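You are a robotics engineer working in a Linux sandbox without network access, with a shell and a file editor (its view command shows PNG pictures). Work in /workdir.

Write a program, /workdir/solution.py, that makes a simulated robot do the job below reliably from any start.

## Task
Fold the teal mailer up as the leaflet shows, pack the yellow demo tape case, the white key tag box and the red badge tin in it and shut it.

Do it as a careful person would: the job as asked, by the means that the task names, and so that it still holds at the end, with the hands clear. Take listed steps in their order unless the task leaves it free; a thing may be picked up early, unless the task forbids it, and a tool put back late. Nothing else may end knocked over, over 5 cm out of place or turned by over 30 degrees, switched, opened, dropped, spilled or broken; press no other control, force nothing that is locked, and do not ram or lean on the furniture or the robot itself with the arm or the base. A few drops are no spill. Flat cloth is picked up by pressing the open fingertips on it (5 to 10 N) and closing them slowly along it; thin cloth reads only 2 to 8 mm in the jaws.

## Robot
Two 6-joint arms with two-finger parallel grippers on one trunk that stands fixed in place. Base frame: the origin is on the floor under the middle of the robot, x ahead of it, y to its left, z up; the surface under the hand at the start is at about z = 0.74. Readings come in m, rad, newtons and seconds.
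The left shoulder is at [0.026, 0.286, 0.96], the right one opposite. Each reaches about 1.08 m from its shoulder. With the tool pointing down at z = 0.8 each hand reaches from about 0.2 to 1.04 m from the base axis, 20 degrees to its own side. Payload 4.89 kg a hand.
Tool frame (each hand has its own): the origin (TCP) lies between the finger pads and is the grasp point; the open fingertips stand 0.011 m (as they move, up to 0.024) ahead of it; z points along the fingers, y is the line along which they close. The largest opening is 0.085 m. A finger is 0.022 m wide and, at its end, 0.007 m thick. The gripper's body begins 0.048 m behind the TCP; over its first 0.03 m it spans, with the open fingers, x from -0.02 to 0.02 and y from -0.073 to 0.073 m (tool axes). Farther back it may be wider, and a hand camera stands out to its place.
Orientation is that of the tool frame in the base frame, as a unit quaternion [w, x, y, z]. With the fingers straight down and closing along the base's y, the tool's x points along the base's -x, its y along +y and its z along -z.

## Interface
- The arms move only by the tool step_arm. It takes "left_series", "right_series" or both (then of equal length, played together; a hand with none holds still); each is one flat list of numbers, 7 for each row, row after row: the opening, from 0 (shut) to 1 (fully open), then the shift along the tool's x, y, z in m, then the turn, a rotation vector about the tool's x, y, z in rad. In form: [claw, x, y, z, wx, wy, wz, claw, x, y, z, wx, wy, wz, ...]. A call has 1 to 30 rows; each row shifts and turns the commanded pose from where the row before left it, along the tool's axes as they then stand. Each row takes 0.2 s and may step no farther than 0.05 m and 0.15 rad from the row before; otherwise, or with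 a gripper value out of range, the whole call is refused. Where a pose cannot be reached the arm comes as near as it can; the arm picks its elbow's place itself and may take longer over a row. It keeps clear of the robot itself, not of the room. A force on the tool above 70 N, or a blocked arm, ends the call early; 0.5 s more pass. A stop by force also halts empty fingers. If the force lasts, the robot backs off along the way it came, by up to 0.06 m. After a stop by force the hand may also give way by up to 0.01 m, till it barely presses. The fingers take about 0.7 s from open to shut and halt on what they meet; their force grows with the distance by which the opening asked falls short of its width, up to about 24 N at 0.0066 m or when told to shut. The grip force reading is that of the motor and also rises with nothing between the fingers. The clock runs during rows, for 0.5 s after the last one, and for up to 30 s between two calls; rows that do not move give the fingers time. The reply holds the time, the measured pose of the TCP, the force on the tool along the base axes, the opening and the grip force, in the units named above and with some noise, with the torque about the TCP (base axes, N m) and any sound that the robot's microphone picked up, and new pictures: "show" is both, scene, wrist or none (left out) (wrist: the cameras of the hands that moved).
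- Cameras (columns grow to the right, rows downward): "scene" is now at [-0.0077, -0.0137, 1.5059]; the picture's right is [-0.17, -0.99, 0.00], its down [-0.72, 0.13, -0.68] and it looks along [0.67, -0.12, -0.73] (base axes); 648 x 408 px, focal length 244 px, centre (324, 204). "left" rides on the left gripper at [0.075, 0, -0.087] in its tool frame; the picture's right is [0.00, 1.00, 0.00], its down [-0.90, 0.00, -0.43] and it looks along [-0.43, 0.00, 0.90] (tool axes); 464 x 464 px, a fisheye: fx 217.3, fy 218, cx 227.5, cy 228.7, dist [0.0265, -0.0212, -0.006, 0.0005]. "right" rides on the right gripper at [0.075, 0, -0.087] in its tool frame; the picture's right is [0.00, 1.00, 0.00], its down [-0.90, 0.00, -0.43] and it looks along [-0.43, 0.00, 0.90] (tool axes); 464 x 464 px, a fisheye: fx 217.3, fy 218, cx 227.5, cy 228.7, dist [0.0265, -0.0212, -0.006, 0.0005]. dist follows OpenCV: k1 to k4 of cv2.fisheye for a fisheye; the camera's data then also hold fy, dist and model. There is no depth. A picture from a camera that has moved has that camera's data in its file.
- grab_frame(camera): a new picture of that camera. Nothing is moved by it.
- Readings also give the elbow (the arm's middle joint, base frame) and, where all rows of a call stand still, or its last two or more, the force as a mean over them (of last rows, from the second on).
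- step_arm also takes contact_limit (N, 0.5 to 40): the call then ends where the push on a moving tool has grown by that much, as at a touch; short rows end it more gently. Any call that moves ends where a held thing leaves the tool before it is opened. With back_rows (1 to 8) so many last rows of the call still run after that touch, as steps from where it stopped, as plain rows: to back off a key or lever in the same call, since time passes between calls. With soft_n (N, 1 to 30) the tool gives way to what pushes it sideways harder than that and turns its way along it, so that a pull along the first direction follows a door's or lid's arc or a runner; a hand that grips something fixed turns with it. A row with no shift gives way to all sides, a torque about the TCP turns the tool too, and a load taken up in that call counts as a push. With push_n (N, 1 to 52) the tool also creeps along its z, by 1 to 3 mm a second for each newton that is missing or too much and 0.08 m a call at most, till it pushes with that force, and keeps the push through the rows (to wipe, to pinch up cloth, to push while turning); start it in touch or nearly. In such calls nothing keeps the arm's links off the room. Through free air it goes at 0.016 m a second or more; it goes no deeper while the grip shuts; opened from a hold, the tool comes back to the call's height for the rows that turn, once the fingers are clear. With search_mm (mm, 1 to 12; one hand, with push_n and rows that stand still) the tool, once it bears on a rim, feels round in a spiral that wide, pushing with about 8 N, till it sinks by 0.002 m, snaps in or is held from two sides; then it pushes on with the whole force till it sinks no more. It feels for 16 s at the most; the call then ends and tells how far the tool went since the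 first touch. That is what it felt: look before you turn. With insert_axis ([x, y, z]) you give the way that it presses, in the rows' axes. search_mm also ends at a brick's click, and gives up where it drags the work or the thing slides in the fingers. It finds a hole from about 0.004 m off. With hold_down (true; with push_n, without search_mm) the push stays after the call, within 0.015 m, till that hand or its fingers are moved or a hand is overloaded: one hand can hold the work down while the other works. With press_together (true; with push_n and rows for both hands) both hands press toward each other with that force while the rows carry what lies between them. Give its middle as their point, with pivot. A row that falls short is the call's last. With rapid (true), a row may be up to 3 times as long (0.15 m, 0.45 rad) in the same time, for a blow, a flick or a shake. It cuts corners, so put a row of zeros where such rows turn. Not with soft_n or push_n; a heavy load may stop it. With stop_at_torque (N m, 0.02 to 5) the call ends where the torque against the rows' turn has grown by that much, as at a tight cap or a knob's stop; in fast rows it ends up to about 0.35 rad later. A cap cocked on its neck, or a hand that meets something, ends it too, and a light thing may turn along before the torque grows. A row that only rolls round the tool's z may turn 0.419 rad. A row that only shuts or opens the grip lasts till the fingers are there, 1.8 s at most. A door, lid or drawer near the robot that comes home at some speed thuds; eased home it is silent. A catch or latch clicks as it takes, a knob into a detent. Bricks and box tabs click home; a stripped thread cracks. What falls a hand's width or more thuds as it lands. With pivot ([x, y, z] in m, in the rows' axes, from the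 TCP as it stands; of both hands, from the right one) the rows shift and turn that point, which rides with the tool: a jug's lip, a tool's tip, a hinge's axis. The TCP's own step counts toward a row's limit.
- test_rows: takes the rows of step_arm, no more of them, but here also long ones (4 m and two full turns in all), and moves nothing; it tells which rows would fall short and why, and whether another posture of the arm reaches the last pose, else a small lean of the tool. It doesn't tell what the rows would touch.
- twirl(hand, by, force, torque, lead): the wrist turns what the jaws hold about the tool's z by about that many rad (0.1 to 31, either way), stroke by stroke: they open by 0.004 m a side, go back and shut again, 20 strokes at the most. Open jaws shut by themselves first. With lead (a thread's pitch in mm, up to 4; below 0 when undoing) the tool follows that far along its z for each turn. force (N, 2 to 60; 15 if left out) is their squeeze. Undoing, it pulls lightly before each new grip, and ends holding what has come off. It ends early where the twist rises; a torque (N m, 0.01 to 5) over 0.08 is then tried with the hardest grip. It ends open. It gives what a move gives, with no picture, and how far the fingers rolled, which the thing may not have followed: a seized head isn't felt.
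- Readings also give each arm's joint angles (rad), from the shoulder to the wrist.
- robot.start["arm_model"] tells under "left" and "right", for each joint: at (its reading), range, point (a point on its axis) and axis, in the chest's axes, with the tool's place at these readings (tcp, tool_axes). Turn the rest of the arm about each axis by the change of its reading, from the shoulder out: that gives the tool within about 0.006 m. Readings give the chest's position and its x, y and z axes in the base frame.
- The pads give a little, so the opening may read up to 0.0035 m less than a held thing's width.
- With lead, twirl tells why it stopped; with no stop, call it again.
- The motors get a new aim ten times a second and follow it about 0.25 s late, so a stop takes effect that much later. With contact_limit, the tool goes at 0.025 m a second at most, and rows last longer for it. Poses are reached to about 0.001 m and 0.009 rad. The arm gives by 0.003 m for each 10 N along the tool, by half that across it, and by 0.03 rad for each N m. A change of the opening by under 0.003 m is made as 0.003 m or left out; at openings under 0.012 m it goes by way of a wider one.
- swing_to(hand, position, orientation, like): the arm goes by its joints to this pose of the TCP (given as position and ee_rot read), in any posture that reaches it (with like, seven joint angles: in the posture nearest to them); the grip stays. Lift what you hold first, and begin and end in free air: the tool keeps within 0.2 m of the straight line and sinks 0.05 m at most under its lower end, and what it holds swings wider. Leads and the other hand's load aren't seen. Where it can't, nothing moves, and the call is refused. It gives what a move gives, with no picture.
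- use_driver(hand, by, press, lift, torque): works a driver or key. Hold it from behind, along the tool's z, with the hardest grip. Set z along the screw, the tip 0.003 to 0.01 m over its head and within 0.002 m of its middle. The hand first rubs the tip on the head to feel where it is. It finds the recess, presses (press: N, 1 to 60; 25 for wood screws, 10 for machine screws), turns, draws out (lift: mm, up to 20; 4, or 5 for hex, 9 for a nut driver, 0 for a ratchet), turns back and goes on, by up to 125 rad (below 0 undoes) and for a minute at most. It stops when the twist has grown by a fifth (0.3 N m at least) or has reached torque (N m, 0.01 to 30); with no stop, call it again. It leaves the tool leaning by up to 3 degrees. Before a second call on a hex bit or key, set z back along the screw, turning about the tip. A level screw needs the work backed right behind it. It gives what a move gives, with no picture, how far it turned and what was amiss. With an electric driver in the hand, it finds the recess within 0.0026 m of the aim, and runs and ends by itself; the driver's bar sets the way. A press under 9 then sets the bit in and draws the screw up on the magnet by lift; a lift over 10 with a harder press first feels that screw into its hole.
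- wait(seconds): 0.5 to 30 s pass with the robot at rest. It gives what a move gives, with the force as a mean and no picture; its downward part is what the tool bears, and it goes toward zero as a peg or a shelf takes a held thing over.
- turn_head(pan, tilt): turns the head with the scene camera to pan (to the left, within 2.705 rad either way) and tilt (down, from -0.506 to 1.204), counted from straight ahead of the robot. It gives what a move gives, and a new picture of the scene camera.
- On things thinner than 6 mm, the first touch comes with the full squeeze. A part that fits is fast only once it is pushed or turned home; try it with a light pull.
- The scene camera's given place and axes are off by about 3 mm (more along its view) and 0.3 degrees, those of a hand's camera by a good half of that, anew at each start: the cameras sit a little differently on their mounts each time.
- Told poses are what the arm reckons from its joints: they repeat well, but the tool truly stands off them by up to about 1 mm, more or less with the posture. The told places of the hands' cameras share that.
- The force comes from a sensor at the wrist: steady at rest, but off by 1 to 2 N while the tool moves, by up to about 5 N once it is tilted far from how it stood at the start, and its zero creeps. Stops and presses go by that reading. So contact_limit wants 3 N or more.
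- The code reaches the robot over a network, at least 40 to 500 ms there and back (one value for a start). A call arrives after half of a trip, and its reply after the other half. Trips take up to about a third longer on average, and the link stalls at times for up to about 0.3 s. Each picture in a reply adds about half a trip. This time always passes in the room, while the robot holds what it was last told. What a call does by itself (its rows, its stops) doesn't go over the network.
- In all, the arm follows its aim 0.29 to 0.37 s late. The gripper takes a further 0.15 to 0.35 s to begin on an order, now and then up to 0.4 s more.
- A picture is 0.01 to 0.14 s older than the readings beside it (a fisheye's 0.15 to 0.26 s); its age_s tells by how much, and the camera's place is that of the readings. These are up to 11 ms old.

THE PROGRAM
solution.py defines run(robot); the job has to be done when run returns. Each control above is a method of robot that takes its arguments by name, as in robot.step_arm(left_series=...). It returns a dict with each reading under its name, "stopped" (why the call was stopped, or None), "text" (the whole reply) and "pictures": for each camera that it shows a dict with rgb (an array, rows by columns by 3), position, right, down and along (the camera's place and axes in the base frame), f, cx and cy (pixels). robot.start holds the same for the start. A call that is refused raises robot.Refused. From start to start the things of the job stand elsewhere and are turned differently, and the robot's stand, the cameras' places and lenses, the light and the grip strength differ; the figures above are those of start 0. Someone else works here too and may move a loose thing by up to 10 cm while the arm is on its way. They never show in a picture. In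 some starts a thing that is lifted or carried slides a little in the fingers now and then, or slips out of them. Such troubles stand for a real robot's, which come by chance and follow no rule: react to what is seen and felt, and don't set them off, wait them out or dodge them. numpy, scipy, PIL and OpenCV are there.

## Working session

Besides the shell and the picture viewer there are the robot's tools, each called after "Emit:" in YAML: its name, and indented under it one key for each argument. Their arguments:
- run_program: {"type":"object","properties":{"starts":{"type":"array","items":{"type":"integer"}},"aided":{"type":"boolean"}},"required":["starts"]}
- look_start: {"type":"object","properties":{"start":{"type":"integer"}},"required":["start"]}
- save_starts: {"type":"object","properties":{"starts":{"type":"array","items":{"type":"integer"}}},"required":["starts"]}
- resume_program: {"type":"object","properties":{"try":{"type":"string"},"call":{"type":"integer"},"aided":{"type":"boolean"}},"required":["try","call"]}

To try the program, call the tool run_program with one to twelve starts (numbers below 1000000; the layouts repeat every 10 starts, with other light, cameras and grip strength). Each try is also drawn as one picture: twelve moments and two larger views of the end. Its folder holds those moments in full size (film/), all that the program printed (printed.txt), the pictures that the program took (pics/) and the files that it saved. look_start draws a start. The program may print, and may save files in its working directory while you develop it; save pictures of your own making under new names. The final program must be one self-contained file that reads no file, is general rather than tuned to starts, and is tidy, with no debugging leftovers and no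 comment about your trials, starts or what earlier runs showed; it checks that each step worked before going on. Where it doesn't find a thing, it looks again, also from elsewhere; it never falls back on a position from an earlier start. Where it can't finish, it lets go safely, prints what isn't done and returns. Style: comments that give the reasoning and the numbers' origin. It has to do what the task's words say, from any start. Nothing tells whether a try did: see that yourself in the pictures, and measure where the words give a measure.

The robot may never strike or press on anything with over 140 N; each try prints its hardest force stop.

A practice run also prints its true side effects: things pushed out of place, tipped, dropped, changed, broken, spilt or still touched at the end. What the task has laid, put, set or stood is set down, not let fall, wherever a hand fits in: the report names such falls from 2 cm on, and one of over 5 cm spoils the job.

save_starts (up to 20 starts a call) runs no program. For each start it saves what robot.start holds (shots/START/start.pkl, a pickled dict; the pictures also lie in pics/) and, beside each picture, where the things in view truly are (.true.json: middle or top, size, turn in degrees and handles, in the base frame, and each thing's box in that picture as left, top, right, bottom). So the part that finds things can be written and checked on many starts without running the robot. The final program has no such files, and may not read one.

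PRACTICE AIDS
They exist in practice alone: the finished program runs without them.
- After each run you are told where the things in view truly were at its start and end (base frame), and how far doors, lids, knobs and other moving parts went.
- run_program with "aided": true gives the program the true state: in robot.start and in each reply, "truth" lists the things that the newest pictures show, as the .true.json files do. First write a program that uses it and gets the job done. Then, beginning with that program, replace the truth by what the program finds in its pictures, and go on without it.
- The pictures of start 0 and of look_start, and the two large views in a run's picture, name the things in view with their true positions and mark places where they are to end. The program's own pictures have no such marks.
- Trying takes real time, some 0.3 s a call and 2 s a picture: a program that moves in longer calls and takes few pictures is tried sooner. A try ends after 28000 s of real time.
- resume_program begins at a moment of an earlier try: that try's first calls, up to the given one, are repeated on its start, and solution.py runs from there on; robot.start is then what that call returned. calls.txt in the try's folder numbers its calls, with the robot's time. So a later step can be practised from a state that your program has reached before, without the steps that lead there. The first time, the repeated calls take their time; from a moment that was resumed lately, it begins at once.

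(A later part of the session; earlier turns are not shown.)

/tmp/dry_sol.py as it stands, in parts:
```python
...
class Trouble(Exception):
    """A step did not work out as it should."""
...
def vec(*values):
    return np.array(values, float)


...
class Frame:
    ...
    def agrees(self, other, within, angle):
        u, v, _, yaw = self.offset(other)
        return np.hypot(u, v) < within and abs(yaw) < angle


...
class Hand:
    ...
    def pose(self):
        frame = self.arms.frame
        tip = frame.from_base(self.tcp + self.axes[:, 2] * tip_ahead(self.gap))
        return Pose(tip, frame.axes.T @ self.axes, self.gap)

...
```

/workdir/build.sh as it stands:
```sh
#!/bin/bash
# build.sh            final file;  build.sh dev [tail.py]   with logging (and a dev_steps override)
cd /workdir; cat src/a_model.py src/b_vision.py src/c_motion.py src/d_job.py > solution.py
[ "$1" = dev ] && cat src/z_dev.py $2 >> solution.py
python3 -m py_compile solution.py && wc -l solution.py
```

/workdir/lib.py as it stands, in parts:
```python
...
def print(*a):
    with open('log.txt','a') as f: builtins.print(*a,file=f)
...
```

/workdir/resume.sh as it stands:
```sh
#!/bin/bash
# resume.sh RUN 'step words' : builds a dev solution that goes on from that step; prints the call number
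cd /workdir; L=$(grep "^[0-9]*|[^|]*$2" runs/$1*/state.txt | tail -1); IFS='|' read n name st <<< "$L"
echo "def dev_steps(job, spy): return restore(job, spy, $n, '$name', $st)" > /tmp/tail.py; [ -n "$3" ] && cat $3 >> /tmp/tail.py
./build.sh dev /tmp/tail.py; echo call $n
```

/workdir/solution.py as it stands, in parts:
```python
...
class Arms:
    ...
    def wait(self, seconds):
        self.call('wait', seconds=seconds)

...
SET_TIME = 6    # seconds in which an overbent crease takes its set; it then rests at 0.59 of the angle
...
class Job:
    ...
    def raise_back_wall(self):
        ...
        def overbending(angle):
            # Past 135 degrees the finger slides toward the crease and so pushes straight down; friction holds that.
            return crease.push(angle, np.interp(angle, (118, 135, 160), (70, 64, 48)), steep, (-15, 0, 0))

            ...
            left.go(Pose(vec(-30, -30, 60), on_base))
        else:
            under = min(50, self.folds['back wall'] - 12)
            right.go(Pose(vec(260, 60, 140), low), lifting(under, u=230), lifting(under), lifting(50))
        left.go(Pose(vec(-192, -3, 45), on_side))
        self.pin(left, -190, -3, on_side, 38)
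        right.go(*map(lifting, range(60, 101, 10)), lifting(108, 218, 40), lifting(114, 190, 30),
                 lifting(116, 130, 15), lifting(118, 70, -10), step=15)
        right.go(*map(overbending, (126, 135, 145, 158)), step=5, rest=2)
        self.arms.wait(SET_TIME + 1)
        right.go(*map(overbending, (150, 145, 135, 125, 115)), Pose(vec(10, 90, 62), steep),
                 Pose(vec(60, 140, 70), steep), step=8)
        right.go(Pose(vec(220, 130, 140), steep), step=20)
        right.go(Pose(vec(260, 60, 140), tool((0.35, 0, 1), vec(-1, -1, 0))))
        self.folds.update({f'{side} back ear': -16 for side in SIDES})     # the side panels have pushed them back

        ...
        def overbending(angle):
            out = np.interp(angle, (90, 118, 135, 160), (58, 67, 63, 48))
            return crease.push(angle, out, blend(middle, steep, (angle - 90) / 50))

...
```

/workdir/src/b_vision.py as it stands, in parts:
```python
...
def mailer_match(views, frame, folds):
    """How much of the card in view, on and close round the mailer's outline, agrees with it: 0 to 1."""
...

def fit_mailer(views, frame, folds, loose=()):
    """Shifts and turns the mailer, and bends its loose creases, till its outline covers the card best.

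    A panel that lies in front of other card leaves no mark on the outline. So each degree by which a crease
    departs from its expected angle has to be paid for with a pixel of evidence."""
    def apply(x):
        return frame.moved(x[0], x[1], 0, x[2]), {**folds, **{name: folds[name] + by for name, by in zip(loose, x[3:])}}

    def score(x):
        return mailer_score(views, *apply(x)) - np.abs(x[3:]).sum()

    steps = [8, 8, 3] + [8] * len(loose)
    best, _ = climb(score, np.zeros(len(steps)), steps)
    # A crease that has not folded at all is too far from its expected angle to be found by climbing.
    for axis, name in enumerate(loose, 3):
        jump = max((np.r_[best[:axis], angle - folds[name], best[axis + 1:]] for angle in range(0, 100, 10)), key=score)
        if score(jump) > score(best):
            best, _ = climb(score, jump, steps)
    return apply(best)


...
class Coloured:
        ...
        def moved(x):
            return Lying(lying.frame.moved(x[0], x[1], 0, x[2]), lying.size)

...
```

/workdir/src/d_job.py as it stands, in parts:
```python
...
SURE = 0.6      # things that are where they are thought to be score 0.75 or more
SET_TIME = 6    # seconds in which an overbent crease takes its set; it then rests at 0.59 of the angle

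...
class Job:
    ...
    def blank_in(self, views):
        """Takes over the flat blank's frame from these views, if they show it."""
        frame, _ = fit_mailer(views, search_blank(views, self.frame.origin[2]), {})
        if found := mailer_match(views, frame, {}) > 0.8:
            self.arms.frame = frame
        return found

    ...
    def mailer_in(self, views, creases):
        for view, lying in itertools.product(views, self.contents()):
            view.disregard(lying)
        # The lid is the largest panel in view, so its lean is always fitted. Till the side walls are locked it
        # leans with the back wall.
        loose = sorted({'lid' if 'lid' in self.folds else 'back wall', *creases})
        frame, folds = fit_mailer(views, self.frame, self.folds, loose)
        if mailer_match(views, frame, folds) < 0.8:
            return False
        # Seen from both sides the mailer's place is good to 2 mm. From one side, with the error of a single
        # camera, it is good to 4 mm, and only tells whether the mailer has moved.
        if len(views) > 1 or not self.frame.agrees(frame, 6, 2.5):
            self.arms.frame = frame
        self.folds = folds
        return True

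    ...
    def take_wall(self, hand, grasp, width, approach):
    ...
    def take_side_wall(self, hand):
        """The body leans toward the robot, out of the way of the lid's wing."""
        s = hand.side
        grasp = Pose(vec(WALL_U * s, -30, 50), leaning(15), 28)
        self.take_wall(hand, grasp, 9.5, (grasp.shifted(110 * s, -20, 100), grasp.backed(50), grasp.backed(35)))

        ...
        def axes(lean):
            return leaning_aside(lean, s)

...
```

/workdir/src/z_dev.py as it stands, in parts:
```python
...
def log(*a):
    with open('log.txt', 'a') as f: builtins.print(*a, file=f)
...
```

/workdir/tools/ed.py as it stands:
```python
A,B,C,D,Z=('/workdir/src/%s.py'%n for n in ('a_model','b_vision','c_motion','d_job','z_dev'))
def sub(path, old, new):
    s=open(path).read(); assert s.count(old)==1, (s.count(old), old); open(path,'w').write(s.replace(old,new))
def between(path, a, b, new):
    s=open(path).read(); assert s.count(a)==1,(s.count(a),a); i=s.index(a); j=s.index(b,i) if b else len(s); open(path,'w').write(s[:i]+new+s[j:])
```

View /workdir/pics/s.png

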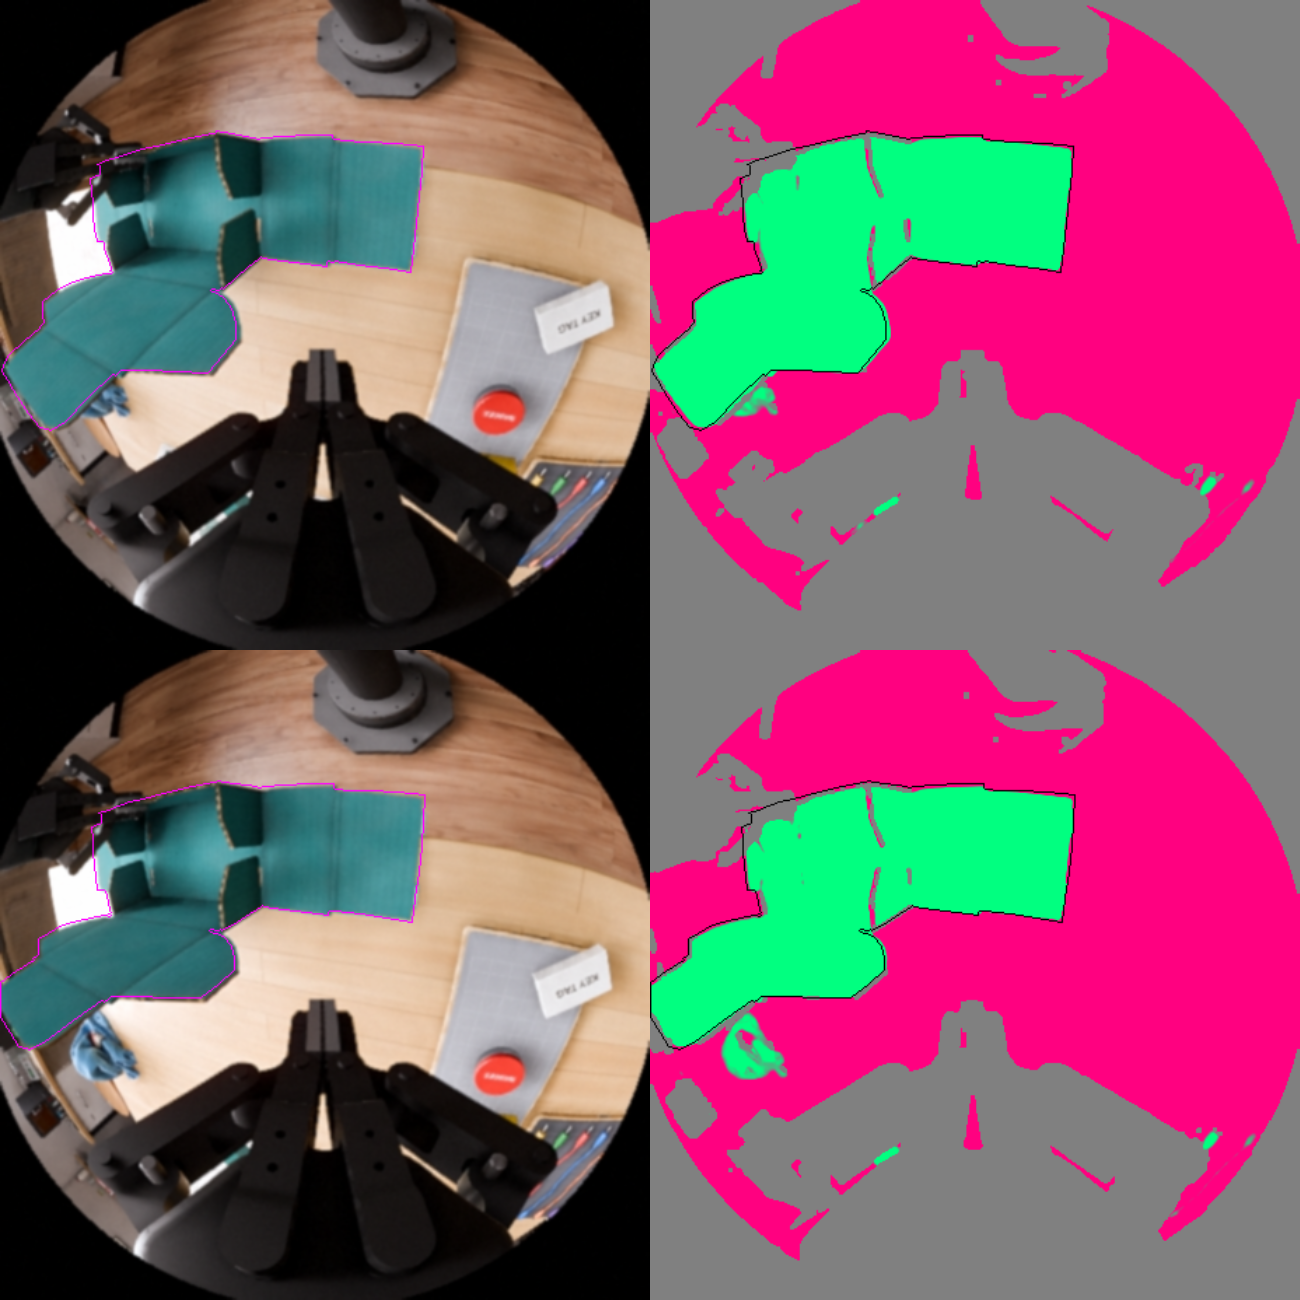

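```bash
cd /workdir && cat > /tmp/e1.py <<'EOF'
exec(open('tools/ed.py').read())
sub(B, '''def fit_mailer(views, frame, folds, loose=()):
    """Shifts and turns the mailer, and bends its loose creases, till its outline covers the card best.
''', '''def fit_mailer(views, frame, folds, loose=(), free=(1, 1, 1)):
    """Moves the mailer, as far as u, v and turn are free, and bends its loose creases till it covers the card best.
''')
sub(B, "    steps = [8, 8, 3] + [8] * len(loose)\n", "    steps = [*vec(8, 8, 3) * free] + [8] * len(loose)\n")
between(D, "        frame, folds = fit_mailer(views, self.frame, self.folds, loose)", "            self.arms.frame = frame\n        self.folds = folds", '''        # Jaws that grip a wall have set the mailer's turn, and its place but for the way along that wall.
        free = next(((*(np.abs(hand.pose.axes[:2, 1]) < 0.5), 0) for hand in self.hands
                     if 0 < hand.held < WALL_GRIP + 3), (1, 1, 1))
        frame, folds = fit_mailer(views, self.frame, self.folds, loose, free)
        if mailer_match(views, frame, folds) < 0.8:
            return False
        # Seen from both sides the mailer's place is good to 2 mm. From one side, where shift and turn look alike,
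        # it is good to 8 mm, and only tells whether the mailer has moved.
        if len(views) > 1 or not self.frame.agrees(frame, 10, 4):
''')
sub(D, "SET_TIME = 6 ", "WALL_GRIP = 9   # what the jaws read on a finished side wall: outer wall, ears and inner wall\nSET_TIME = 6 ")
sub(D, "self.take_wall(hand, grasp, 9.5, (", "self.take_wall(hand, grasp, WALL_GRIP, (")
EOF
python3 /tmp/e1.py; cat > /tmp/t3.py <<'EOF'
_steps = dev_steps
def dev_steps(job, spy):
    out = _steps(job, spy); spy.verbose = ('left outer', 'left wall top', 'left inner', 'back wall', 'front wall', 'left back ear', 'left front ear')
    old = job.left.go
    def go(*path, **k):
        if len(path) < 6 or len(path) == 10: return old(*path, **k)
        for i in range(0, len(path), 3): old(*path[i:i + 3], **k)
    job.left.go = go
    job.right.go(job.right.pose)
    lock = job.lock_side_wall
    def once(hand): lock(hand); raise Trouble('stop')
    job.lock_side_wall = once; job.let_go = lambda: None
    return out
EOF
sed -i '/job.right.go(job.right.pose)/d' /tmp/t3.py; ./resume.sh 049_start36 'lock the side' /tmp/t3.py; for s in 048_start30 048_start31 048_start33 048_start34 048_start35 049_start36 049_start37 049_start38 049_start39 049_start42; do echo $s $(sed -n '/== fold and lock/,$p' runs/$s/log.txt | grep -m1 "^  V" | cut -c30-150); done
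```

```text
1636 solution.py
call 116
048_start30 95 seen err [ 2.3 0.2 -0.6 0. ] used [ 0.3 -0.3 -0.6 0. ] Bwall 86/84.7 0.1s
048_start31 96 seen err [ 4.5 5.7 -0.6 1.9] used [ 4.5 5.7 -0.6 1.9] Bwall 89/86.6 0.1s
048_start33 96 seen err [ 2.1 0.5 -0.4 0.8] used [ 0.6 -0.5 -0.4 0. ] Bwall 87/85.6 0.1s
048_start34 95 seen err [3.8 1. 0.2 0.6] used [1.3 0.5 0.2 0. ] Bwall 86/85.2 0.1s
048_start35 96 seen err [3. 2.2 0. 1.1] used [-0.5 1.2 0. 0. ] Bwall 86/84.9 0.1s
049_start36 95 seen err [ 2.8 0.2 -0.3 1. ] used [-1.2 0.2 -0.3 0.2] Bwall 85/84.2 0.2s
049_start37 95 seen err [ 2.1 4.4 -0.3 1.1] used [ 0.6 0.4 -0.3 0. ] Bwall 87/84.8 0.2s
049_start38 94 seen err [ 2. 10.2 -0.1 2.9] used [ 0.6 7.2 -0.1 2. ] Bwall 86/83.9 0.2s
049_start39 95 seen err [ 2.3 2.9 -0.8 1.1] used [ 0.8 -1.1 -0.8 0. ] Bwall 88/85.7 0.2s
049_start42 95 seen err [1.3 8.2 0. 1.2] used [1.3 6.2 0. 1. ] Bwall 88/85.3 0.2s
```

Emit:
resume_program:
  try: "runs/049_start36"
  call: 116
  aided: true

```text
start 36: the program ran to its end; ended at 384 s after 42 calls; force stops 0; side effects: tape mailer front is still touched; tape mailer left front ear is still touched; tape mailer left back ear is still touched; picture: runs/050_start36/film.png
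truly, at the start (base frame, m): teal mailer middle [0.582, -0.121, 0.741], turned -76.0 degrees; yellow demo tape case middle [0.74, 0.225, 0.783], turned -90.0 degrees; teal mailer inside top [0.586, -0.12, 0.743], turned -76.0 degrees; white key tag box middle [0.547, 0.192, 0.757], turned -73.0 degrees; red badge tin middle [0.66, 0.225, 0.758], turned -90.0 degrees; order board middle [0.65, 0.225, 0.744], turned -90.0 degrees; green patch plug middle [0.762, 0.368, 0.754], turned -90.0 degrees; yellow patch plug middle [0.762, 0.328, 0.754], turned -90.0 degrees; red patch plug middle [0.762, 0.408, 0.754], turned -90.0 degrees; teal mailer right front ear middle [0.52, -0.256, 0.741], turned to -0.0 degrees (shut 90.0, open 0.0); blue patch plug middle [0.762, 0.448, 0.754], turned -90.0 degrees; teal mailer front wall middle [0.49, -0.143, 0.741], turned to 0.0 degrees (shut 90.0, open 0.0); teal mailer right outer wall middle [0.613, -0.246, 0.741], turned to -0.0 degrees (shut 90.0, open 0.0); orange patch plug middle [0.762, 0.488, 0.754], turned -90.0 degrees; teal mailer right wall top middle [0.622, -0.284, 0.741], turned to 0.0 degrees (shut 90.0, open 0.0); teal mailer right inner wall middle [0.632, -0.321, 0.741], turned to 0.0 degrees (shut 90.0, open 0.0)
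truly, at the end (base frame, m): teal mailer middle [0.468, -0.121, 0.742], turned -89.0 degrees; teal mailer inside top [0.472, -0.121, 0.743], turned -89.0 degrees; white key tag box middle [0.547, 0.192, 0.757], turned -73.0 degrees; red badge tin middle [0.66, 0.225, 0.758], turned -90.0 degrees; teal mailer left back ear middle [0.502, -0.031, 0.777], turned to 90.8 degrees (shut 90.0, open 0.0); teal mailer left front ear middle [0.434, -0.031, 0.776], turned to 90.7 degrees (shut 90.0, open 0.0); teal mailer left inner wall middle [0.467, 0.008, 0.756], turned to 82.4 degrees (shut 90.0, open 0.0); teal mailer front wall middle [0.409, -0.121, 0.777], turned to 89.3 degrees (shut 90.0, open 0.0); teal mailer left outer wall middle [0.467, 0.008, 0.745], turned to 5.8 degrees (shut 90.0, open 0.0); teal mailer right front ear middle [0.436, -0.212, 0.777], turned to 88.1 degrees (shut 90.0, open 0.0); teal mailer left wall top middle [0.466, 0.043, 0.752], turned to 90.8 degrees (shut 90.0, open 0.0); teal mailer back wall middle [0.529, -0.12, 0.777], turned to 87.0 degrees (shut 90.0, open 0.0); teal mailer left lid wing middle [0.532, -0.011, 0.87], turned to 0.3 degrees (shut 90.0, open 0.0); teal mailer right back ear middle [0.504, -0.212, 0.777], turned to 86.5 degrees (shut 90.0, open 0.0); teal mailer right outer wall middle [0.469, -0.25, 0.742], turned to 0.2 degrees (shut 90.0, open 0.0); teal mailer lid middle [0.534, -0.12, 0.87], turned to 0.6 degrees (shut 90.0, open 0.0)
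truly, parts that move: teal mailer right front ear turns from 90 (shut) to 0 (open) degrees: -0 at the start, -25.2 to 150.1 on the way, 88.1 at the end; teal mailer front wall turns from 90 (shut) to 0 (open) degrees: 0 at the start, -2.5 to 147.2 on the way, 89.3 at the end; teal mailer right outer wall turns from 90 (shut) to 0 (open) degrees: -0 at the start, -0 to 0.8 on the way, 0.2 at the end; teal mailer right wall top turns from 90 (shut) to 0 (open) degrees: 0 at the start, -1.2 to 0.1 on the way, -0.8 at the end; teal mailer right inner wall turns from 90 (shut) to 0 (open) degrees: 0 at the start, 0 to 1.3 on the way, 0.7 at the end; teal mailer right lid wing turns from 90 (shut) to 0 (open) degrees: 0 at the start, 0 to 8.7 on the way, 1.4 at the end; teal mailer right back ear turns from 90 (shut) to 0 (open) degrees: 0 at the start, -29.1 to 147.3 on the way, 86.5 at the end; teal mailer lid turns from 90 (shut) to 0 (open) degrees: -0 at the start, -0.1 to 7.5 on the way, 0.6 at the end
Could not fold and lock the side walls: the left inner wall has not come down.
Not done: fold and lock the side walls; pack the yellow demo tape case; pack the white key tag box; pack the red badge tin; fold the wings and the flap of the lid; shut the lid
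```

```bash
cd /workdir && python3 - <<'EOF'
import re
L=open('runs/050_start36/log.txt').read().split('\n')
o=''
for l in L:
    if l.startswith('#'): o+='\n'+re.sub(r' +',' ',re.sub(r' t\d+','',l))[:85]
    elif l.startswith('        '): o+=' || '+re.sub(r' +',' ',l).replace('tilt','t').replace('yaw','y')
print(o)
EOF
```

```text
#117 r [ 34.9 -75.7 46.8] F [-0.4 1.3 1.1] gap 2.8  ||  Bwall 79, Fwall 90, LBear 86, LFear 87 box [ 2.7 -15.5 2.3] y -90.0 t 0
#118 l [-119.7 150.5 143.7] F [ 0.4 0.9 -1.5]  ||  Bwall 79, Fwall 90, LBear 86, LFear 87 box [2.2 0.8 2.3] y -90.0 t 0
#119 l [-120.4 100.5 142.9] F [ 0.7 0.4 -1.9]  ||  Bwall 79, Fwall 90, LBear 86, LFear 87 box [1.2 0.8 2.3] y -90.0 t 0
#120 l [-119.9 58.7 143. ] F [ 0.8 1. -2.1]  ||  Bwall 92, Fwall 90, LBear 86, LFear 87 box [ 1.2 -0.2 2.3] y -89.0 t 0
#121 l [-120.1 80. 142.8] F [ 0.7 0.2 -2.2]  ||  Bwall 87, Fwall 90, LBear 86, LFear 87 box [ 1.2 -0.2 1.3] y -90.0 t 0
#122 l [-220.8 0.6 142.1] F [ 0.7 1.1 -2. ]  ||  Bwall 85, Fwall 90, LBear 86, LFear 87, Lin 1 box [ 1.2 -0.2 2.3] y -90.0 t 0
#123 l [-215.1 59.8 161.3] F [ 0.5 -0.2 -1.5]  ||  Bwall 84, Fwall 90, LBear 86, LFear 87, Lin 1 box [ 1.2 -0.2 1.3] y -90.0 t 0
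#126 l [-230.6 -51.1 -23.1] F [ 0.7 0.7 -2.4]  ||  Bwall 82, Fwall 90, LBear 86, LFear 87, Lin 1, Lout 0, Ltop -1 box [1.2 0.8 2.3] y -90.0 t 0
#127 l [-100. -0. 129.1] F [-0.1 0.5 -1.7]  ||  Bwall 82, Fwall 90, LBear 88, LFear 89, Lin 5, Lout 83, Ltop 6 box [1.2 0.8 1.3] y -90.0 t 0
#128 l [-51.4 -0.8 112.8] F [-0.6 0.2 0.1]  ||  Bwall 82, Fwall 90, LBear 90, LFear 90, Lin 13, Lout 90, Ltop 34 box [2.2 0.8 2.3] y -90.0 t 0
#129 l [-79.3 -0.4 91.5] F [ 0.2 0.1 -0.4] gap 68.3  ||  Bwall 82, Fwall 90, LBear 90, LFear 90, Lin 12, Lout 90, Ltop 35 box [ 1.2 -0.2 2.3] y -90.0 t 0
#130 l [-66.6 -0.4 63.4] F [-0.1 0.3 1.2] gap 68.3  ||  Bwall 82, Fwall 90, LBear 90, LFear 90, Lin 27, Lout 90, Ltop 63 box [1.2 0.8 1.3] y -90.0 t 0
#131 l [-69.1 -0. 39.3] F [ 0.1 -0.4 2. ] gap 56.0  ||  Bwall 82, Fwall 90, LBear 90, LFear 90, Lin 61, Lout 90, Ltop 68 box [ 1.2 -0.2 2.3] y -90.0 t 0
#132 l [-74.8 -0.4 24.9] F [ 1.5 -0.3 -0.1] gap 44.1  ||  Bwall 83, Fwall 90, LBear 90, LFear 90, Lin 78, Lout 90, Ltop 69 box [ 1.2 -0.2 1.3] y -89.0 t 0
#133 l [-80.7 0.3 15. ] F [ 1.1 -0.5 0.5] gap 32.9  ||  Bwall 83, Fwall 90, LBear 89, LFear 90, Lin 91, Lout 89, Ltop 69 box [ 1.2 -0.2 2.3] y -89.0 t 0
#134 l [-81.8 0.3 16.5] F [ 1.1 0.2 -0.6] gap 28.0  ||  Bwall 83, Fwall 90, LBear 89, LFear 90, Lin 95, Lout 89, Ltop 69 box [ 1.2 -0.2 2.3] y -89.0 t 0
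#135 l [-84.1 0. 18. ] F [ 1.7 0.1 -0.7] gap 24.5  ||  Bwall 83, Fwall 90, LBear 89, LFear 90, Lin 98, Lout 89, Ltop 68 box [ 1.2 -0.2 2.3] y -89.0 t 0
#136 l [-86. -0.1 19.6] F [ 1.7 -0.2 -1.3] gap 20.6  ||  Bwall 83, Fwall 90, LBear 89, LFear 90, Lin 102, Lout 89, Ltop 68 box [ 1.2 -0.2 2.3] y -89.0 t 0
#137 l [-87.7 -0.1 20.5] F [ 1.8 -0.2 -1.7] gap 16.1  ||  Bwall 83, Fwall 90, LBear 90, LFear 90, Lin 107, Lout 90, Ltop 67 box [ 1.2 -0.2 2.3] y -89.0 t 0
#138 l [-89.6 -0.3 19.7] F [ 1.2 -0.4 -0.4] gap 11.9  ||  Bwall 83, Fwall 90, LBear 90, LFear 90, Lin 111, Lout 90, Ltop 68 box [ 1.2 -0.2 2.3] y -89.0 t 0
#139 l [-89.9 -0.4 19.7] F [ 3. -0. -0.7] gap 9.1  ||  Bwall 83, Fwall 90, LBear 90, LFear 90, Lin 112, Lout 90, Ltop 68 box [ 0.2 -0.2 2.3] y -89.0 t 0
#140 r [ 34.3 -59.3 47. ] F [-0.3 1.1 0.4] gap 33.9  ||  Bwall 83, Fwall 90, LBear 90, LFear 90, Lin 112, Lout 90, Ltop 68 box [ 0.2 -0.2 2.3] y -90.0 t 0
#141 r [220.6 -20.1 140.8] F [-0.4 1.4 0.9] gap 33.9  ||  Bwall 83, Fwall 90, LBear 90, LFear 90, Lin 112, Lout 90, Ltop 68 box [ 0.2 -0.2 2.3] y -90.0 t 0
#142 r [120.5 149.8 143.6] F [-1.4 2.8 1.8]  ||  Bwall 83, Fwall 90, LBear 90, LFear 90, Lin 112, Lout 90, Ltop 68 box [ 0.2 -0.2 2.3] y -90.0 t 0
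#143 r [121.1 99.6 143.3] F [-1.4 2.2 1.3]  ||  Bwall 83, Fwall 90, LBear 90, LFear 90, Lin 112, Lout 90, Ltop 68 box [ 0.2 -0.2 2.3] y -90.0 t 0
#144 r [120.3 57.7 143.6] F [0.3 3.7 1.6]  ||  Bwall 89, Fwall 90, LBear 90, LFear 90, Lin 112, Lout 90, Ltop 68 box [ 0.2 -2.2 2.3] y -91.0 t 0
#145 r [120. 78.1 143.5] F [-1.3 1.7 1.3]  ||  Bwall 89, Fwall 90, LBear 90, LFear 90, Lin 112, Lout 90, Ltop 68 box [ 0.2 -1.2 2.3] y -90.0 t 0
#146 r [220.2 -0.9 143. ] F [-0.6 2.5 1.6]  ||  Bwall 89, Fwall 90, LBear 90, LFear 90, Lin 112, Lout 90, Ltop 68 box [ 0.2 -1.2 2.3] y -90.0 t 0
#147 r [ 33.7 -60.6 46.9] F [-0.3 1. 0.8] gap 42.3  ||  Bwall 89, Fwall 90, LBear 90, LFear 90, Lin 112, Lout 90, Ltop 68 box [ 0.2 -1.2 2.3] y -90.0 t 0
#148 r [ 33.6 -60.2 46.6] F [-0.4 1.4 0.9] gap 3.2  ||  Bwall 89, Fwall 89, LBear 90, LFear 90, Lin 112, Lout 90, Ltop 68 box [ 0.2 -0.2 2.3] y -90.0 t 0
#149 l [-90.1 -0.2 19.6] F [ 0.7 -0.5 0.2] gap 40.3  ||  Bwall 89, Fwall 89, LBear 90, LFear 90, Lin 103, Lout 89, Ltop 60 box [-0.8 -1.2 2.3] y -89.0 t 0
#150 l [-89.8 0. 92.3] F [-0. -0.3 -0.5] gap 39.9  ||  Bwall 89, Fwall 89, LBear 86, LFear 87, Lin 68, Lout 51, Ltop 39 box [ 0.2 -1.2 2.3] y -89.0 t 0
#151 l [-88.9 -0.1 88. ] F [-2. -0.5 1.4] gap 5.9  ||  Bwall 89, Fwall 89, LBear 86, LFear 87, Lin 68, Lout 43, Ltop 39 box [ 0.2 -1.2 2.3] y -90.0 t 0
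#152 l [-88.2 -0. 77.4] F [ 0.2 -0.5 0. ] stopped in row 6 (left hand): the held thin ||  Bwall 86, Fwall 89, LBear 86, LFear 87, Lin 78, Lout 36, Ltop 43 box [ 0.2 -1.2 2.3] y -89.0 t 0
#154 l [-87.8 0.1 70.2] F [ 0.3 -0.2 1. ]  ||  Bwall 86, Fwall 89, LBear 86, LFear 87, Lin 80, Lout 32, Ltop 42 box [-0.8 -1.2 2.3] y -89.0 t 0
#155 l [-88. -0.2 113. ] F [-0.4 -0.6 -0.5]  ||  Bwall 86, Fwall 89, LBear 86, LFear 87, Lin 68, Lout 40, Ltop 38 box [ 0.2 -1.2 2.3] y -89.0 t 0
#156 l [-89.7 0.3 92. ] F [-0. -0.2 -0.3] gap 39.9  ||  Bwall 86, Fwall 89, LBear 86, LFear 87, Lin 68, Lout 40, Ltop 38 box [-0.8 -1.2 2.3] y -89.0 t 0
#157 l [-89.8 -0. 19.3] F [-0.8 -0.3 1.3] gap 40.3  ||  Bwall 88, Fwall 90, LBear 98, LFear 98, Lin 74, Lout 11, Ltop 99 box [ 0.2 -1.2 2.3] y -90.0 t 0
#158 l [-89.8 -0.1 19.3] F [-0.3 -0.1 0.2] gap 3.2  ||  Bwall 87, Fwall 89, LBear 91, LFear 91, Lin 82, Lout 6, Ltop 91 box [ 0.2 -1.2 2.3] y -89.0 t 0
```

```bash
cd /workdir && sed -n '/== fold up/,/^  V/p' runs/049_start36/log.txt | cut -c1-150 | tail -16; grep -n "fold up" runs/049_start36/state.txt | cut -c1-60
```

```text
#29 t62 r [ 34.6 -42.1 192. ] F [-0.4  1.5  0.8] 
#30 t66 r [ 49.7 206.4 156.8] F [-2.2  2.2  1.3] 
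#31 t67 l [ 9.8 -4.6 13.4] F [ 1.2 -0.2 -2. ] 
#32 t68 l [-29.8 -30.1  60.3] F [ 1.2 -0.2 -2.3] 
#33 t72 l [-192.    -3.7   45.1] F [ 0.3 -0.2 -1.1] 
#34 t73 l [-189.9   -3.4   20.1] F [ 0.5  0.7 -0.9] 
#35 t75 l [-190.3   -3.5    6.4] F [1.  0.2 0. ] stopped in row 9 (left hand): TOUCH
#36 t77 l [-190.2   -3.7    5.4] F [-1.2 -7.9 36.8] 
#37 t84 r [-19.9  35.7  64.9] F [0.4 2.6 0. ] 
#38 t88 r [-24.3  18.1  35. ] F [-2.2  4.5 24.9] 
#40 t101 r [ 60.2 140.   70.7] F [-1.3  0.6  0.2] 
#41 t104 r [219.7 129.3 141.2] F [-0.7  0.5  0.1] 
#42 t106 r [259.   59.2 141.7] F [-0.9  0.8  1. ] 
#43 t108 l [-190.3   -3.3   11.9] F [ 0.4 -0.  -1.9] 
#44 t111 l [-214.8   59.8  159.6] F [ 0.1 -0.6 -1.7] | r [214.4  59.4 160.8] F [-0.6  0.6  1.2] 
  V #47 mailer True match 0.95 seen err [-0.9 -0.6 -0.3 -0.6] used [-0.9 -0.6 -0.3 -0.6] Bwall 88/86.9 0.2s
3:19|fold up the back and front walls|{'job':{'edge':Frame(4
```

```bash
cd /workdir && cat > /tmp/t3.py <<'EOF'
_steps = dev_steps
def dev_steps(job, spy):
    out = _steps(job, spy); spy.verbose = ('back wall', 'front wall', 'right back ear', 'right front ear', 'lid')
    old = job.right.go
    def go(*path, **k):
        for i in range(0, len(path), 2): old(*path[i:i + 2], **k)
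    job.right.go = go
    f = job.fold
    def once(*a): f(*a); raise Trouble('stop')
    job.fold = once; job.let_go = lambda: None
    return out
EOF
cat > tools/tr.py <<'EOF'
import re,sys,glob
L=open(glob.glob('/workdir/runs/%s*/log.txt'%sys.argv[1])[0]).read().split('\n')
o=''
for l in L:
    if l.startswith('#'): o+='\n'+re.sub(r' +',' ',l).replace('stopped in row','@').replace('the held thing left the tool','LEFT').replace(' hand)',')')[:100]
    elif l.startswith('        '): o+=' ||'+re.sub(r' +',' ',l).replace('tilt','t').replace('yaw','y')
    elif l.startswith(('  V','EXC','  S')): o+='\n'+l[:200]
print(o)
EOF
./resume.sh 049_start36 'fold in the ears' /tmp/t3.py
```

```text
1635 solution.py
call 69
```

Emit:
resume_program:
  try: "runs/049_start36"
  call: 69
  aided: true

```text
start 36: the program ran to its end; ended at 211 s after 22 calls; force stops 0; side effects: tape mailer front is still touched; picture: runs/051_start36/film.png
truly, at the start (base frame, m): teal mailer middle [0.582, -0.121, 0.741], turned -76.0 degrees; yellow demo tape case middle [0.74, 0.225, 0.783], turned -90.0 degrees; teal mailer inside top [0.586, -0.12, 0.743], turned -76.0 degrees; white key tag box middle [0.547, 0.192, 0.757], turned -73.0 degrees; red badge tin middle [0.66, 0.225, 0.758], turned -90.0 degrees; order board middle [0.65, 0.225, 0.744], turned -90.0 degrees; green patch plug middle [0.762, 0.368, 0.754], turned -90.0 degrees; yellow patch plug middle [0.762, 0.328, 0.754], turned -90.0 degrees; red patch plug middle [0.762, 0.408, 0.754], turned -90.0 degrees; teal mailer right front ear middle [0.52, -0.256, 0.741], turned to -0.0 degrees (shut 90.0, open 0.0); blue patch plug middle [0.762, 0.448, 0.754], turned -90.0 degrees; teal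 mailer front wall middle [0.49, -0.143, 0.741], turned to 0.0 degrees (shut 90.0, open 0.0); teal mailer right outer wall middle [0.613, -0.246, 0.741], turned to -0.0 degrees (shut 90.0, open 0.0); orange patch plug middle [0.762, 0.488, 0.754], turned -90.0 degrees; teal mailer right wall top middle [0.622, -0.284, 0.741], turned to 0.0 degrees (shut 90.0, open 0.0); teal mailer right inner wall middle [0.632, -0.321, 0.741], turned to 0.0 degrees (shut 90.0, open 0.0)
truly, at the end (base frame, m): teal mailer middle [0.486, -0.12, 0.742], turned -89.0 degrees; yellow demo tape case middle [0.74, 0.225, 0.783], turned -90.0 degrees; teal mailer inside top [0.49, -0.12, 0.743], turned -89.0 degrees; white key tag box middle [0.547, 0.192, 0.757], turned -73.0 degrees; red badge tin middle [0.66, 0.225, 0.758], turned -90.0 degrees; teal mailer front wall middle [0.426, -0.122, 0.777], turned to 89.6 degrees (shut 90.0, open 0.0); teal mailer left front ear middle [0.419, -0.006, 0.776], turned to -10.8 degrees (shut 90.0, open 0.0); teal mailer left outer wall middle [0.483, 0.008, 0.742], turned to 0.1 degrees (shut 90.0, open 0.0); teal mailer right lid wing middle [0.567, -0.227, 0.868], turned to 0.4 degrees (shut 90.0, open 0.0); teal mailer back wall middle [0.55, -0.119, 0.777], turned to 80.7 degrees (shut 90.0, open 0.0); teal mailer right front ear middle [0.455, -0.212, 0.776], turned to 88.5 degrees (shut 90.0, open 0.0); teal mailer left back ear middle [0.553, -0.003, 0.774], turned to -12.9 degrees (shut 90.0, open 0.0); teal mailer left wall top middle [0.482, 0.047, 0.742], turned to -0.8 degrees (shut 90.0, open 0.0); teal mailer lid middle [0.564, -0.119, 0.868], turned to 0.9 degrees (shut 90.0, open 0.0); teal mailer left lid wing middle [0.562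, -0.01, 0.868], turned to 0.0 degrees (shut 90.0, open 0.0); teal mailer right back ear middle [0.558, -0.235, 0.774], turned to -12.9 degrees (shut 90.0, open 0.0)
truly, parts that move: teal mailer right front ear turns from 90 (shut) to 0 (open) degrees: -0 at the start, -25.2 to 150.3 on the way, 88.5 at the end; teal mailer front wall turns from 90 (shut) to 0 (open) degrees: 0 at the start, -2.5 to 147.2 on the way, 89.6 at the end; teal mailer right outer wall turns from 90 (shut) to 0 (open) degrees: -0 at the start, -0 to 0.8 on the way, 0.1 at the end; teal mailer right wall top turns from 90 (shut) to 0 (open) degrees: 0 at the start, -1.2 to 0.1 on the way, -0.9 at the end; teal mailer right inner wall turns from 90 (shut) to 0 (open) degrees: 0 at the start, 0 to 1.3 on the way, 0.8 at the end; teal mailer right lid wing turns from 90 (shut) to 0 (open) degrees: 0 at the start, 0 to 0.5 on the way, 0.4 at the end; teal mailer right back ear turns from 90 (shut) to 0 (open) degrees: 0 at the start, -29.1 to 0 on the way, -12.9 at the end; teal mailer lid turns from 90 (shut) to 0 (open) degrees: -0 at the start, -0.1 to 7.5 on the way, 0.9 at the end
Could not fold in the ears: stop.
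Not done: fold in the ears; fold and lock the side walls; pack the yellow demo tape case; pack the white key tag box; pack the red badge tin; fold the wings and the flap of the lid; shut the lid
```

```bash
cd /workdir && python3 tools/tr.py 051
```

```text
#70 t174 l [-43.4 -60.5 85.1] F [ 0.1 -0. -0.9] gap 41.6  || Bwall 86, Fwall 87, Lwing 0, lid 1, RBear -13, Rwing 0 box [2.5 1.6 1.3] y -88.0 t 0
#71 t177 l [-33. -59.1 45.3] F [ 0.1 0.8 -0.7] gap 41.6  || Bwall 86, Fwall 87, Lwing 0, lid 1, RBear -13, RFear -11, Rwing 0 box [2.5 1.6 1.3] y -88.0 t 0
#72 t179 l [-32.7 -59. 45.8] F [ 0.3 0.8 -0.6] gap 2.8  || Bwall 85, Fwall 90, Lwing 0, lid 1, RBear -13, RFear -11, Rwing 0 box [3.5 0.5 2.3] y -89.0 t 0
#73 t180 r [214.9 60.4 160.4] F [-1. 1.1 0.5]  || Bwall 85, Fwall 90, Lwing 0, lid 1, RBear -13, RFear -11, Rwing 0 box [ 3.5 -0.5 2.3] y -89.0 t 0
  V #75 mailer True match 0.95 seen err [-3.5 -0.6 -0.3  0.4] used [-3.5 -0.6 -0.3  0.4] Bwall 86/85.3 0.0s
#76 t184 r [ 200.2 -103.7 80.1] F [-1.3 2.7 1.6]  || Bwall 84, Fwall 90, Lwing 0, lid 1, RBear -13, RFear -11, Rwing 0 box [ 2.5 -0.4 2.3] y -89.0 t 0
#77 t185 r [ 115.5 -103.7 22.4] F [-1.2 2.2 1.5]  || Bwall 84, Fwall 90, Lwing 0, lid 1, RBear -13, RFear -11, Rwing 0 box [ 3.5 -0.5 2.3] y -89.0 t 0
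#78 t186 r [129. -82.8 20.2] F [-2. 1.7 1.2]  || Bwall 83, Fwall 90, Lwing 0, lid 1, RBear -13, RFear -11, Rwing 0 box [ 3.5 -0.5 2.3] y -89.0 t 0
#79 t188 r [137.1 -60.2 12.9] F [-1.5 0.5 1.5]  || Bwall 83, Fwall 90, Lwing 0, lid 1, RBear -13, RFear 14, Rwing 0 box [2.5 0.6 2.3] y -88.0 t 0
#80 t190 r [128. -39.7 11.1] F [-0.5 1.2 1.2]  || Bwall 82, Fwall 89, Lwing 0, lid 1, RBear -13, RFear 43, Rwing 0 box [2.5 0.6 2.3] y -88.0 t 0
#81 t191 r [108.9 -27.7 11.4] F [-0.4 1.9 1.4]  || Bwall 82, Fwall 89, Lwing 0, lid 1, RBear -13, RFear 74, Rwing 0 box [2.5 0.6 2.3] y -88.0 t 0
#82 t193 r [86.2 -5.3 11.7] F [-0.7 2.1 0.9]  || Bwall 82, Fwall 90, Lwing 0, lid 1, RBear -13, RFear 104, Rwing 0 box [2.5 0.6 2.3] y -88.0 t 0
#83 t195 r [ 66.1 -15.7 11.6] F [-0.7 2.8 1.4]  || Bwall 82, Fwall 90, Lwing 0, lid 1, RBear -13, RFear 134, Rwing 0 box [ 2.5 -0.4 2.3] y -89.0 t 0
#84 t196 r [ 58. -25.6 11.5] F [-0. 3.1 1.5]  || Bwall 82, Fwall 90, Lwing 0, lid 1, RBear -13, RFear 150, Rwing 0 box [ 3.5 -0.5 2.3] y -89.0 t 0
#86 t204 r [ 73.9 -10.1 11.7] F [-1.1 2.2 1.4]  || Bwall 81, Fwall 90, Lwing 0, lid 1, RBear -13, RFear 121, Rwing 0 box [ 3.5 -0.5 2.3] y -89.0 t 0
#87 t205 r [ 96.5 -13. 11.8] F [-1.3 2.3 1. ]  || Bwall 81, Fwall 90, Lwing 0, lid 1, RBear -13, RFear 91, Rwing 0 box [ 3.5 -0.5 2.3] y -89.0 t 0
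#88 t208 r [150.6 -15.3 51.5] F [-1.6 2.4 1. ]  || Bwall 81, Fwall 90, Lwing 0, lid 1, RBear -13, RFear 88, Rwing 0 box [ 3.5 -0.5 2.3] y -89.0 t 0
#89 t209 r [215.6 59.7 161.9] F [-0.6 1.1 0.5]  || Bwall 81, Fwall 90, Lwing 0, lid 1, RBear -13, RFear 88, Rwing 0 box [ 3.5 -0.5 2.3] y -89.0 t 0
  V #91 mailer True match 0.95 seen err [-3.  -0.6 -0.3  0.4] used [-2.5 -0.6 -0.3  0.4] Bwall 82/80.7, RFear 86/88.5 0.1s
EXC Trouble('stop') [('g', 1599), ('new', 1551), ('fold_ears', 1065), ('once', 1633)]
```

```bash
cd /workdir
cat > /tmp/t3.py <<'EOF'
_steps = dev_steps
def dev_steps(job, spy):
    out = _steps(job, spy); spy.verbose = ('back wall', 'back ear', 'outer wall')
    f = job.fold
    def once(*a):
        f(*a); raise Trouble('stop')
    job.fold = once; job.let_go = lambda: None
    return out
EOF
./resume.sh 049_start36 'fold up the back' /tmp/t3.py
python3 - <<'EOF'
s=open('/workdir/solution.py').read()
old="""        right.go(*map(overbending, (126, 135, 145, 158)), step=5, rest=2)
        self.arms.wait(SET_TIME + 1)
        right.go(*map(overbending, (150, 145"""
assert s.count(old)==1
s=s.replace(old,"""        right.go(*map(overbending, (126, 135, 145, 158)), step=5, rest=2)
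        for a in (164, 170, 176, 182): right.go(overbending(a), step=3, rest=3)
        self.arms.wait(SET_TIME + 1)
        right.go(overbending(182))
        right.go(*map(overbending, (165, 150, 145""")
open('/workdir/solution.py','w').write(s)
EOF
```

```text
1632 solution.py
call 19
```

Emit:
resume_program:
  try: "runs/049_start36"
  call: 19
  aided: true

```text
start 36: the program ran to its end; ended at 123 s after 33 calls; force stops 0; side effects: none; picture: runs/052_start36/film.png
truly, at the start (base frame, m): teal mailer middle [0.582, -0.121, 0.741], turned -76.0 degrees; yellow demo tape case middle [0.74, 0.225, 0.783], turned -90.0 degrees; teal mailer inside top [0.586, -0.12, 0.743], turned -76.0 degrees; white key tag box middle [0.547, 0.192, 0.757], turned -73.0 degrees; red badge tin middle [0.66, 0.225, 0.758], turned -90.0 degrees; order board middle [0.65, 0.225, 0.744], turned -90.0 degrees; green patch plug middle [0.762, 0.368, 0.754], turned -90.0 degrees; yellow patch plug middle [0.762, 0.328, 0.754], turned -90.0 degrees; red patch plug middle [0.762, 0.408, 0.754], turned -90.0 degrees; teal mailer right front ear middle [0.52, -0.256, 0.741], turned to -0.0 degrees (shut 90.0, open 0.0); blue patch plug middle [0.762, 0.448, 0.754], turned -90.0 degrees; teal mailer front wall middle [0.49, -0.143, 0.741], turned to 0.0 degrees (shut 90.0, open 0.0); teal mailer right outer wall middle [0.613, -0.246, 0.741], turned to -0.0 degrees (shut 90.0, open 0.0); orange patch plug middle [0.762, 0.488, 0.754], turned -90.0 degrees; teal mailer right wall top middle [0.622, -0.284, 0.741], turned to 0.0 degrees (shut 90.0, open 0.0); teal mailer right inner wall middle [0.632, -0.321, 0.741], turned to 0.0 degrees (shut 90.0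, open 0.0)
truly, at the end (base frame, m): teal mailer middle [0.484, -0.12, 0.741], turned -88.0 degrees; yellow demo tape case middle [0.74, 0.225, 0.783], turned -90.0 degrees; teal mailer inside top [0.488, -0.12, 0.743], turned -88.0 degrees; white key tag box middle [0.547, 0.192, 0.757], turned -73.0 degrees; red badge tin middle [0.66, 0.225, 0.758], turned -90.0 degrees; teal mailer left lid wing middle [0.511, -0.01, 0.867], turned to 0.0 degrees (shut 90.0, open 0.0); teal mailer right lid wing middle [0.52, -0.227, 0.867], turned to 0.5 degrees (shut 90.0, open 0.0); teal mailer left back ear middle [0.55, -0.009, 0.779], turned to -44.9 degrees (shut 90.0, open 0.0); teal mailer right back ear middle [0.558, -0.226, 0.779], turned to -44.9 degrees (shut 90.0, open 0.0); teal mailer right inner wall middle [0.492, -0.326, 0.742], turned to 0.0 degrees (shut 90.0, open 0.0); teal mailer left inner wall middle [0.476, 0.086, 0.741], turned to 0.7 degrees (shut 90.0, open 0.0); teal mailer right wall top middle [0.49, -0.288, 0.742], turned to 0.0 degrees (shut 90.0, open 0.0); teal mailer left wall top middle [0.477, 0.048, 0.742], turned to -0.8 degrees (shut 90.0, open 0.0); teal mailer right outer wall middle [0.489, -0.249, 0.742], turned to 0.0 degrees (shut 90.0, open 0.0); teal mailer left outer wall middle [0.479, 0.009, 0.742], turned to 0.1 degrees (shut 90.0, open 0.0); teal mailer tuck flap middle [0.495, -0.12, 0.954], turned to 1.3 degrees (shut 90.0, open 0.0)
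truly, parts that move: teal mailer right front ear turns from 90 (shut) to 0 (open) degrees: -0 at the start, -0 to -0 on the way, 0 at the end; teal mailer front wall turns from 90 (shut) to 0 (open) degrees: 0 at the start, -2.4 to 0 on the way, -1.5 at the end; teal mailer right outer wall turns from 90 (shut) to 0 (open) degrees: -0 at the start, -0 to -0 on the way, 0 at the end; teal mailer right wall top turns from 90 (shut) to 0 (open) degrees: 0 at the start, 0 to 0.1 on the way, 0 at the end; teal mailer right inner wall turns from 90 (shut) to 0 (open) degrees: 0 at the start, 0 to 0 on the way, 0 at the end; teal mailer right lid wing turns from 90 (shut) to 0 (open) degrees: 0 at the start, 0 to 0.6 on the way, 0.5 at the end; teal mailer right back ear turns from 90 (shut) to 0 (open) degrees: 0 at the start, -78.8 to 0 on the way, -44.9 at the end; teal mailer lid turns from 90 (shut) to 0 (open) degrees: -0 at the start, -0 to 7.6 on the way, 1.3 at the end
Could not fold up the back and front walls: stop.
Not done: fold up the back and front walls; fold in the ears; fold and lock the side walls; pack the yellow demo tape case; pack the white key tag box; pack the red badge tin; fold the wings and the flap of the lid; shut the lid
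```

```bash
cd /workdir && python3 tools/tr.py 052 | tail -18
```

```text
#33 t72 l [-192.2 -3. 44.4] F [ 0.4 0.3 -1.3]  || Bwall 53, LBear 0, Lout 0, RBear 0, Rout 0 box [-3.1 -4.4 1.3] y -88.0 t 0
#34 t73 l [-189.8 -1.9 18.8] F [ 0.5 0.5 -0.8]  || Bwall 53, LBear 0, Lout 0, RBear 0, Rout 0 box [-3.1 -4.4 1.3] y -88.0 t 0
#35 t76 l [-190.3 -1.8 6.4] F [ 0.7 -0. -0.2] @ 9 (left): TOUCH || Bwall 53, LBear 0, Lout -0, RBear 0, Rout 0 box [-3.1 -4.4 1.3] y -88.0 t 0
#36 t78 l [-190.1 -1.8 5.4] F [-0.6 -7.6 37.7]  || Bwall 53, LBear 0, Lout -0, RBear 0, Rout 0 box [-3.1 -4.4 2.3] y -88.0 t 0
#37 t84 r [-19.4 35.9 66.1] F [0.4 1.6 1.4]  || Bwall 112, LBear 0, Lout -0, RBear 0, Rout 0 box [-3.1 -4.4 2.3] y -88.0 t 0
#38 t88 r [-24.3 18.7 35.4] F [-2.2 5.2 24.2]  || Bwall 143, LBear -11, Lout 0, RBear -11, Rout 0 box [-3.1 -4.4 1.3] y -88.0 t 0
#39 t90 r [-24.2 16.1 31.8] F [ 0.1 6.3 24.9]  || Bwall 148, LBear -25, Lout 0, RBear -25, Rout 0 box [-3.1 -4.4 1.3] y -88.0 t 0
#40 t92 r [-24.1 14.5 29.1] F [-0.9 12.6 27.8]  || Bwall 152, LBear -37, Lout 0, RBear -37, Rout 0 box [-3.1 -4.4 1.3] y -88.0 t 0
#41 t93 r [-23.9 11.6 23.9] F [ 0.1 9.3 24.9]  || Bwall 159, LBear -62, Lout 0, RBear -62, Rout 0 box [-3.1 -4.4 1.3] y -88.0 t 0
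#42 t95 r [-23.9 10.4 20.7] F [ 0.9 4.1 33. ]  || Bwall 163, LBear -78, Lout 0, RBear -78, Rout 0 box [-3.1 -4.4 1.3] y -88.0 t 0
#44 t104 r [-23.9 10.4 20.5] F [ 0.3 4.2 31.4]  || Bwall 163, LBear -79, Lout 0, RBear -79, Rout 0 box [-3.1 -4.4 1.3] y -88.0 t 0
#45 t110 r [ 60.6 140.4 70.2] F [-0.6 0.4 0.7]  || Bwall 102, LBear -45, Lout -0, RBear -45, Rout 0 box [-3.1 -4.4 2.3] y -88.0 t 0
#46 t113 r [220.4 130.5 140.1] F [-0.8 0.4 0.6]  || Bwall 102, LBear -45, Lout -0, RBear -45, Rout 0 box [-3.1 -4.4 2.3] y -88.0 t 0
#47 t116 r [260.5 60.5 139.5] F [-0.1 1. 0.7]  || Bwall 102, LBear -45, Lout -0, RBear -45, Rout 0 box [-3.1 -4.4 2.3] y -88.0 t 0
#48 t117 l [-190.2 -1.9 12.4] F [ 0.7 0.4 -1. ]  || Bwall 102, LBear -45, Lout 0, RBear -45, Rout 0 box [-3.1 -4.4 1.3] y -88.0 t 0
#49 t121 l [-214.8 60.1 160.2] F [ 0.3 -0.1 -1.5] | r [215.1 60.3 159.7] F [-0.5 1. 0.4]  || Bwall 102, LBear -45, Lout 0, RBear -45, Rout 0 box [-3.1 -4.4 1.3] y -88.0 t 0
  V #52 mailer True match 0.92 seen err [ 0.6 -0.1 -0.3 -0.2] used [ 0.6 -0.1 -0.3 -0.2] Bwall 103/101.6 0.2s
EXC Trouble('stop') [('g', 1601), ('new', 1553), ('fold_end_walls', 949), ('once', 1632)]
```

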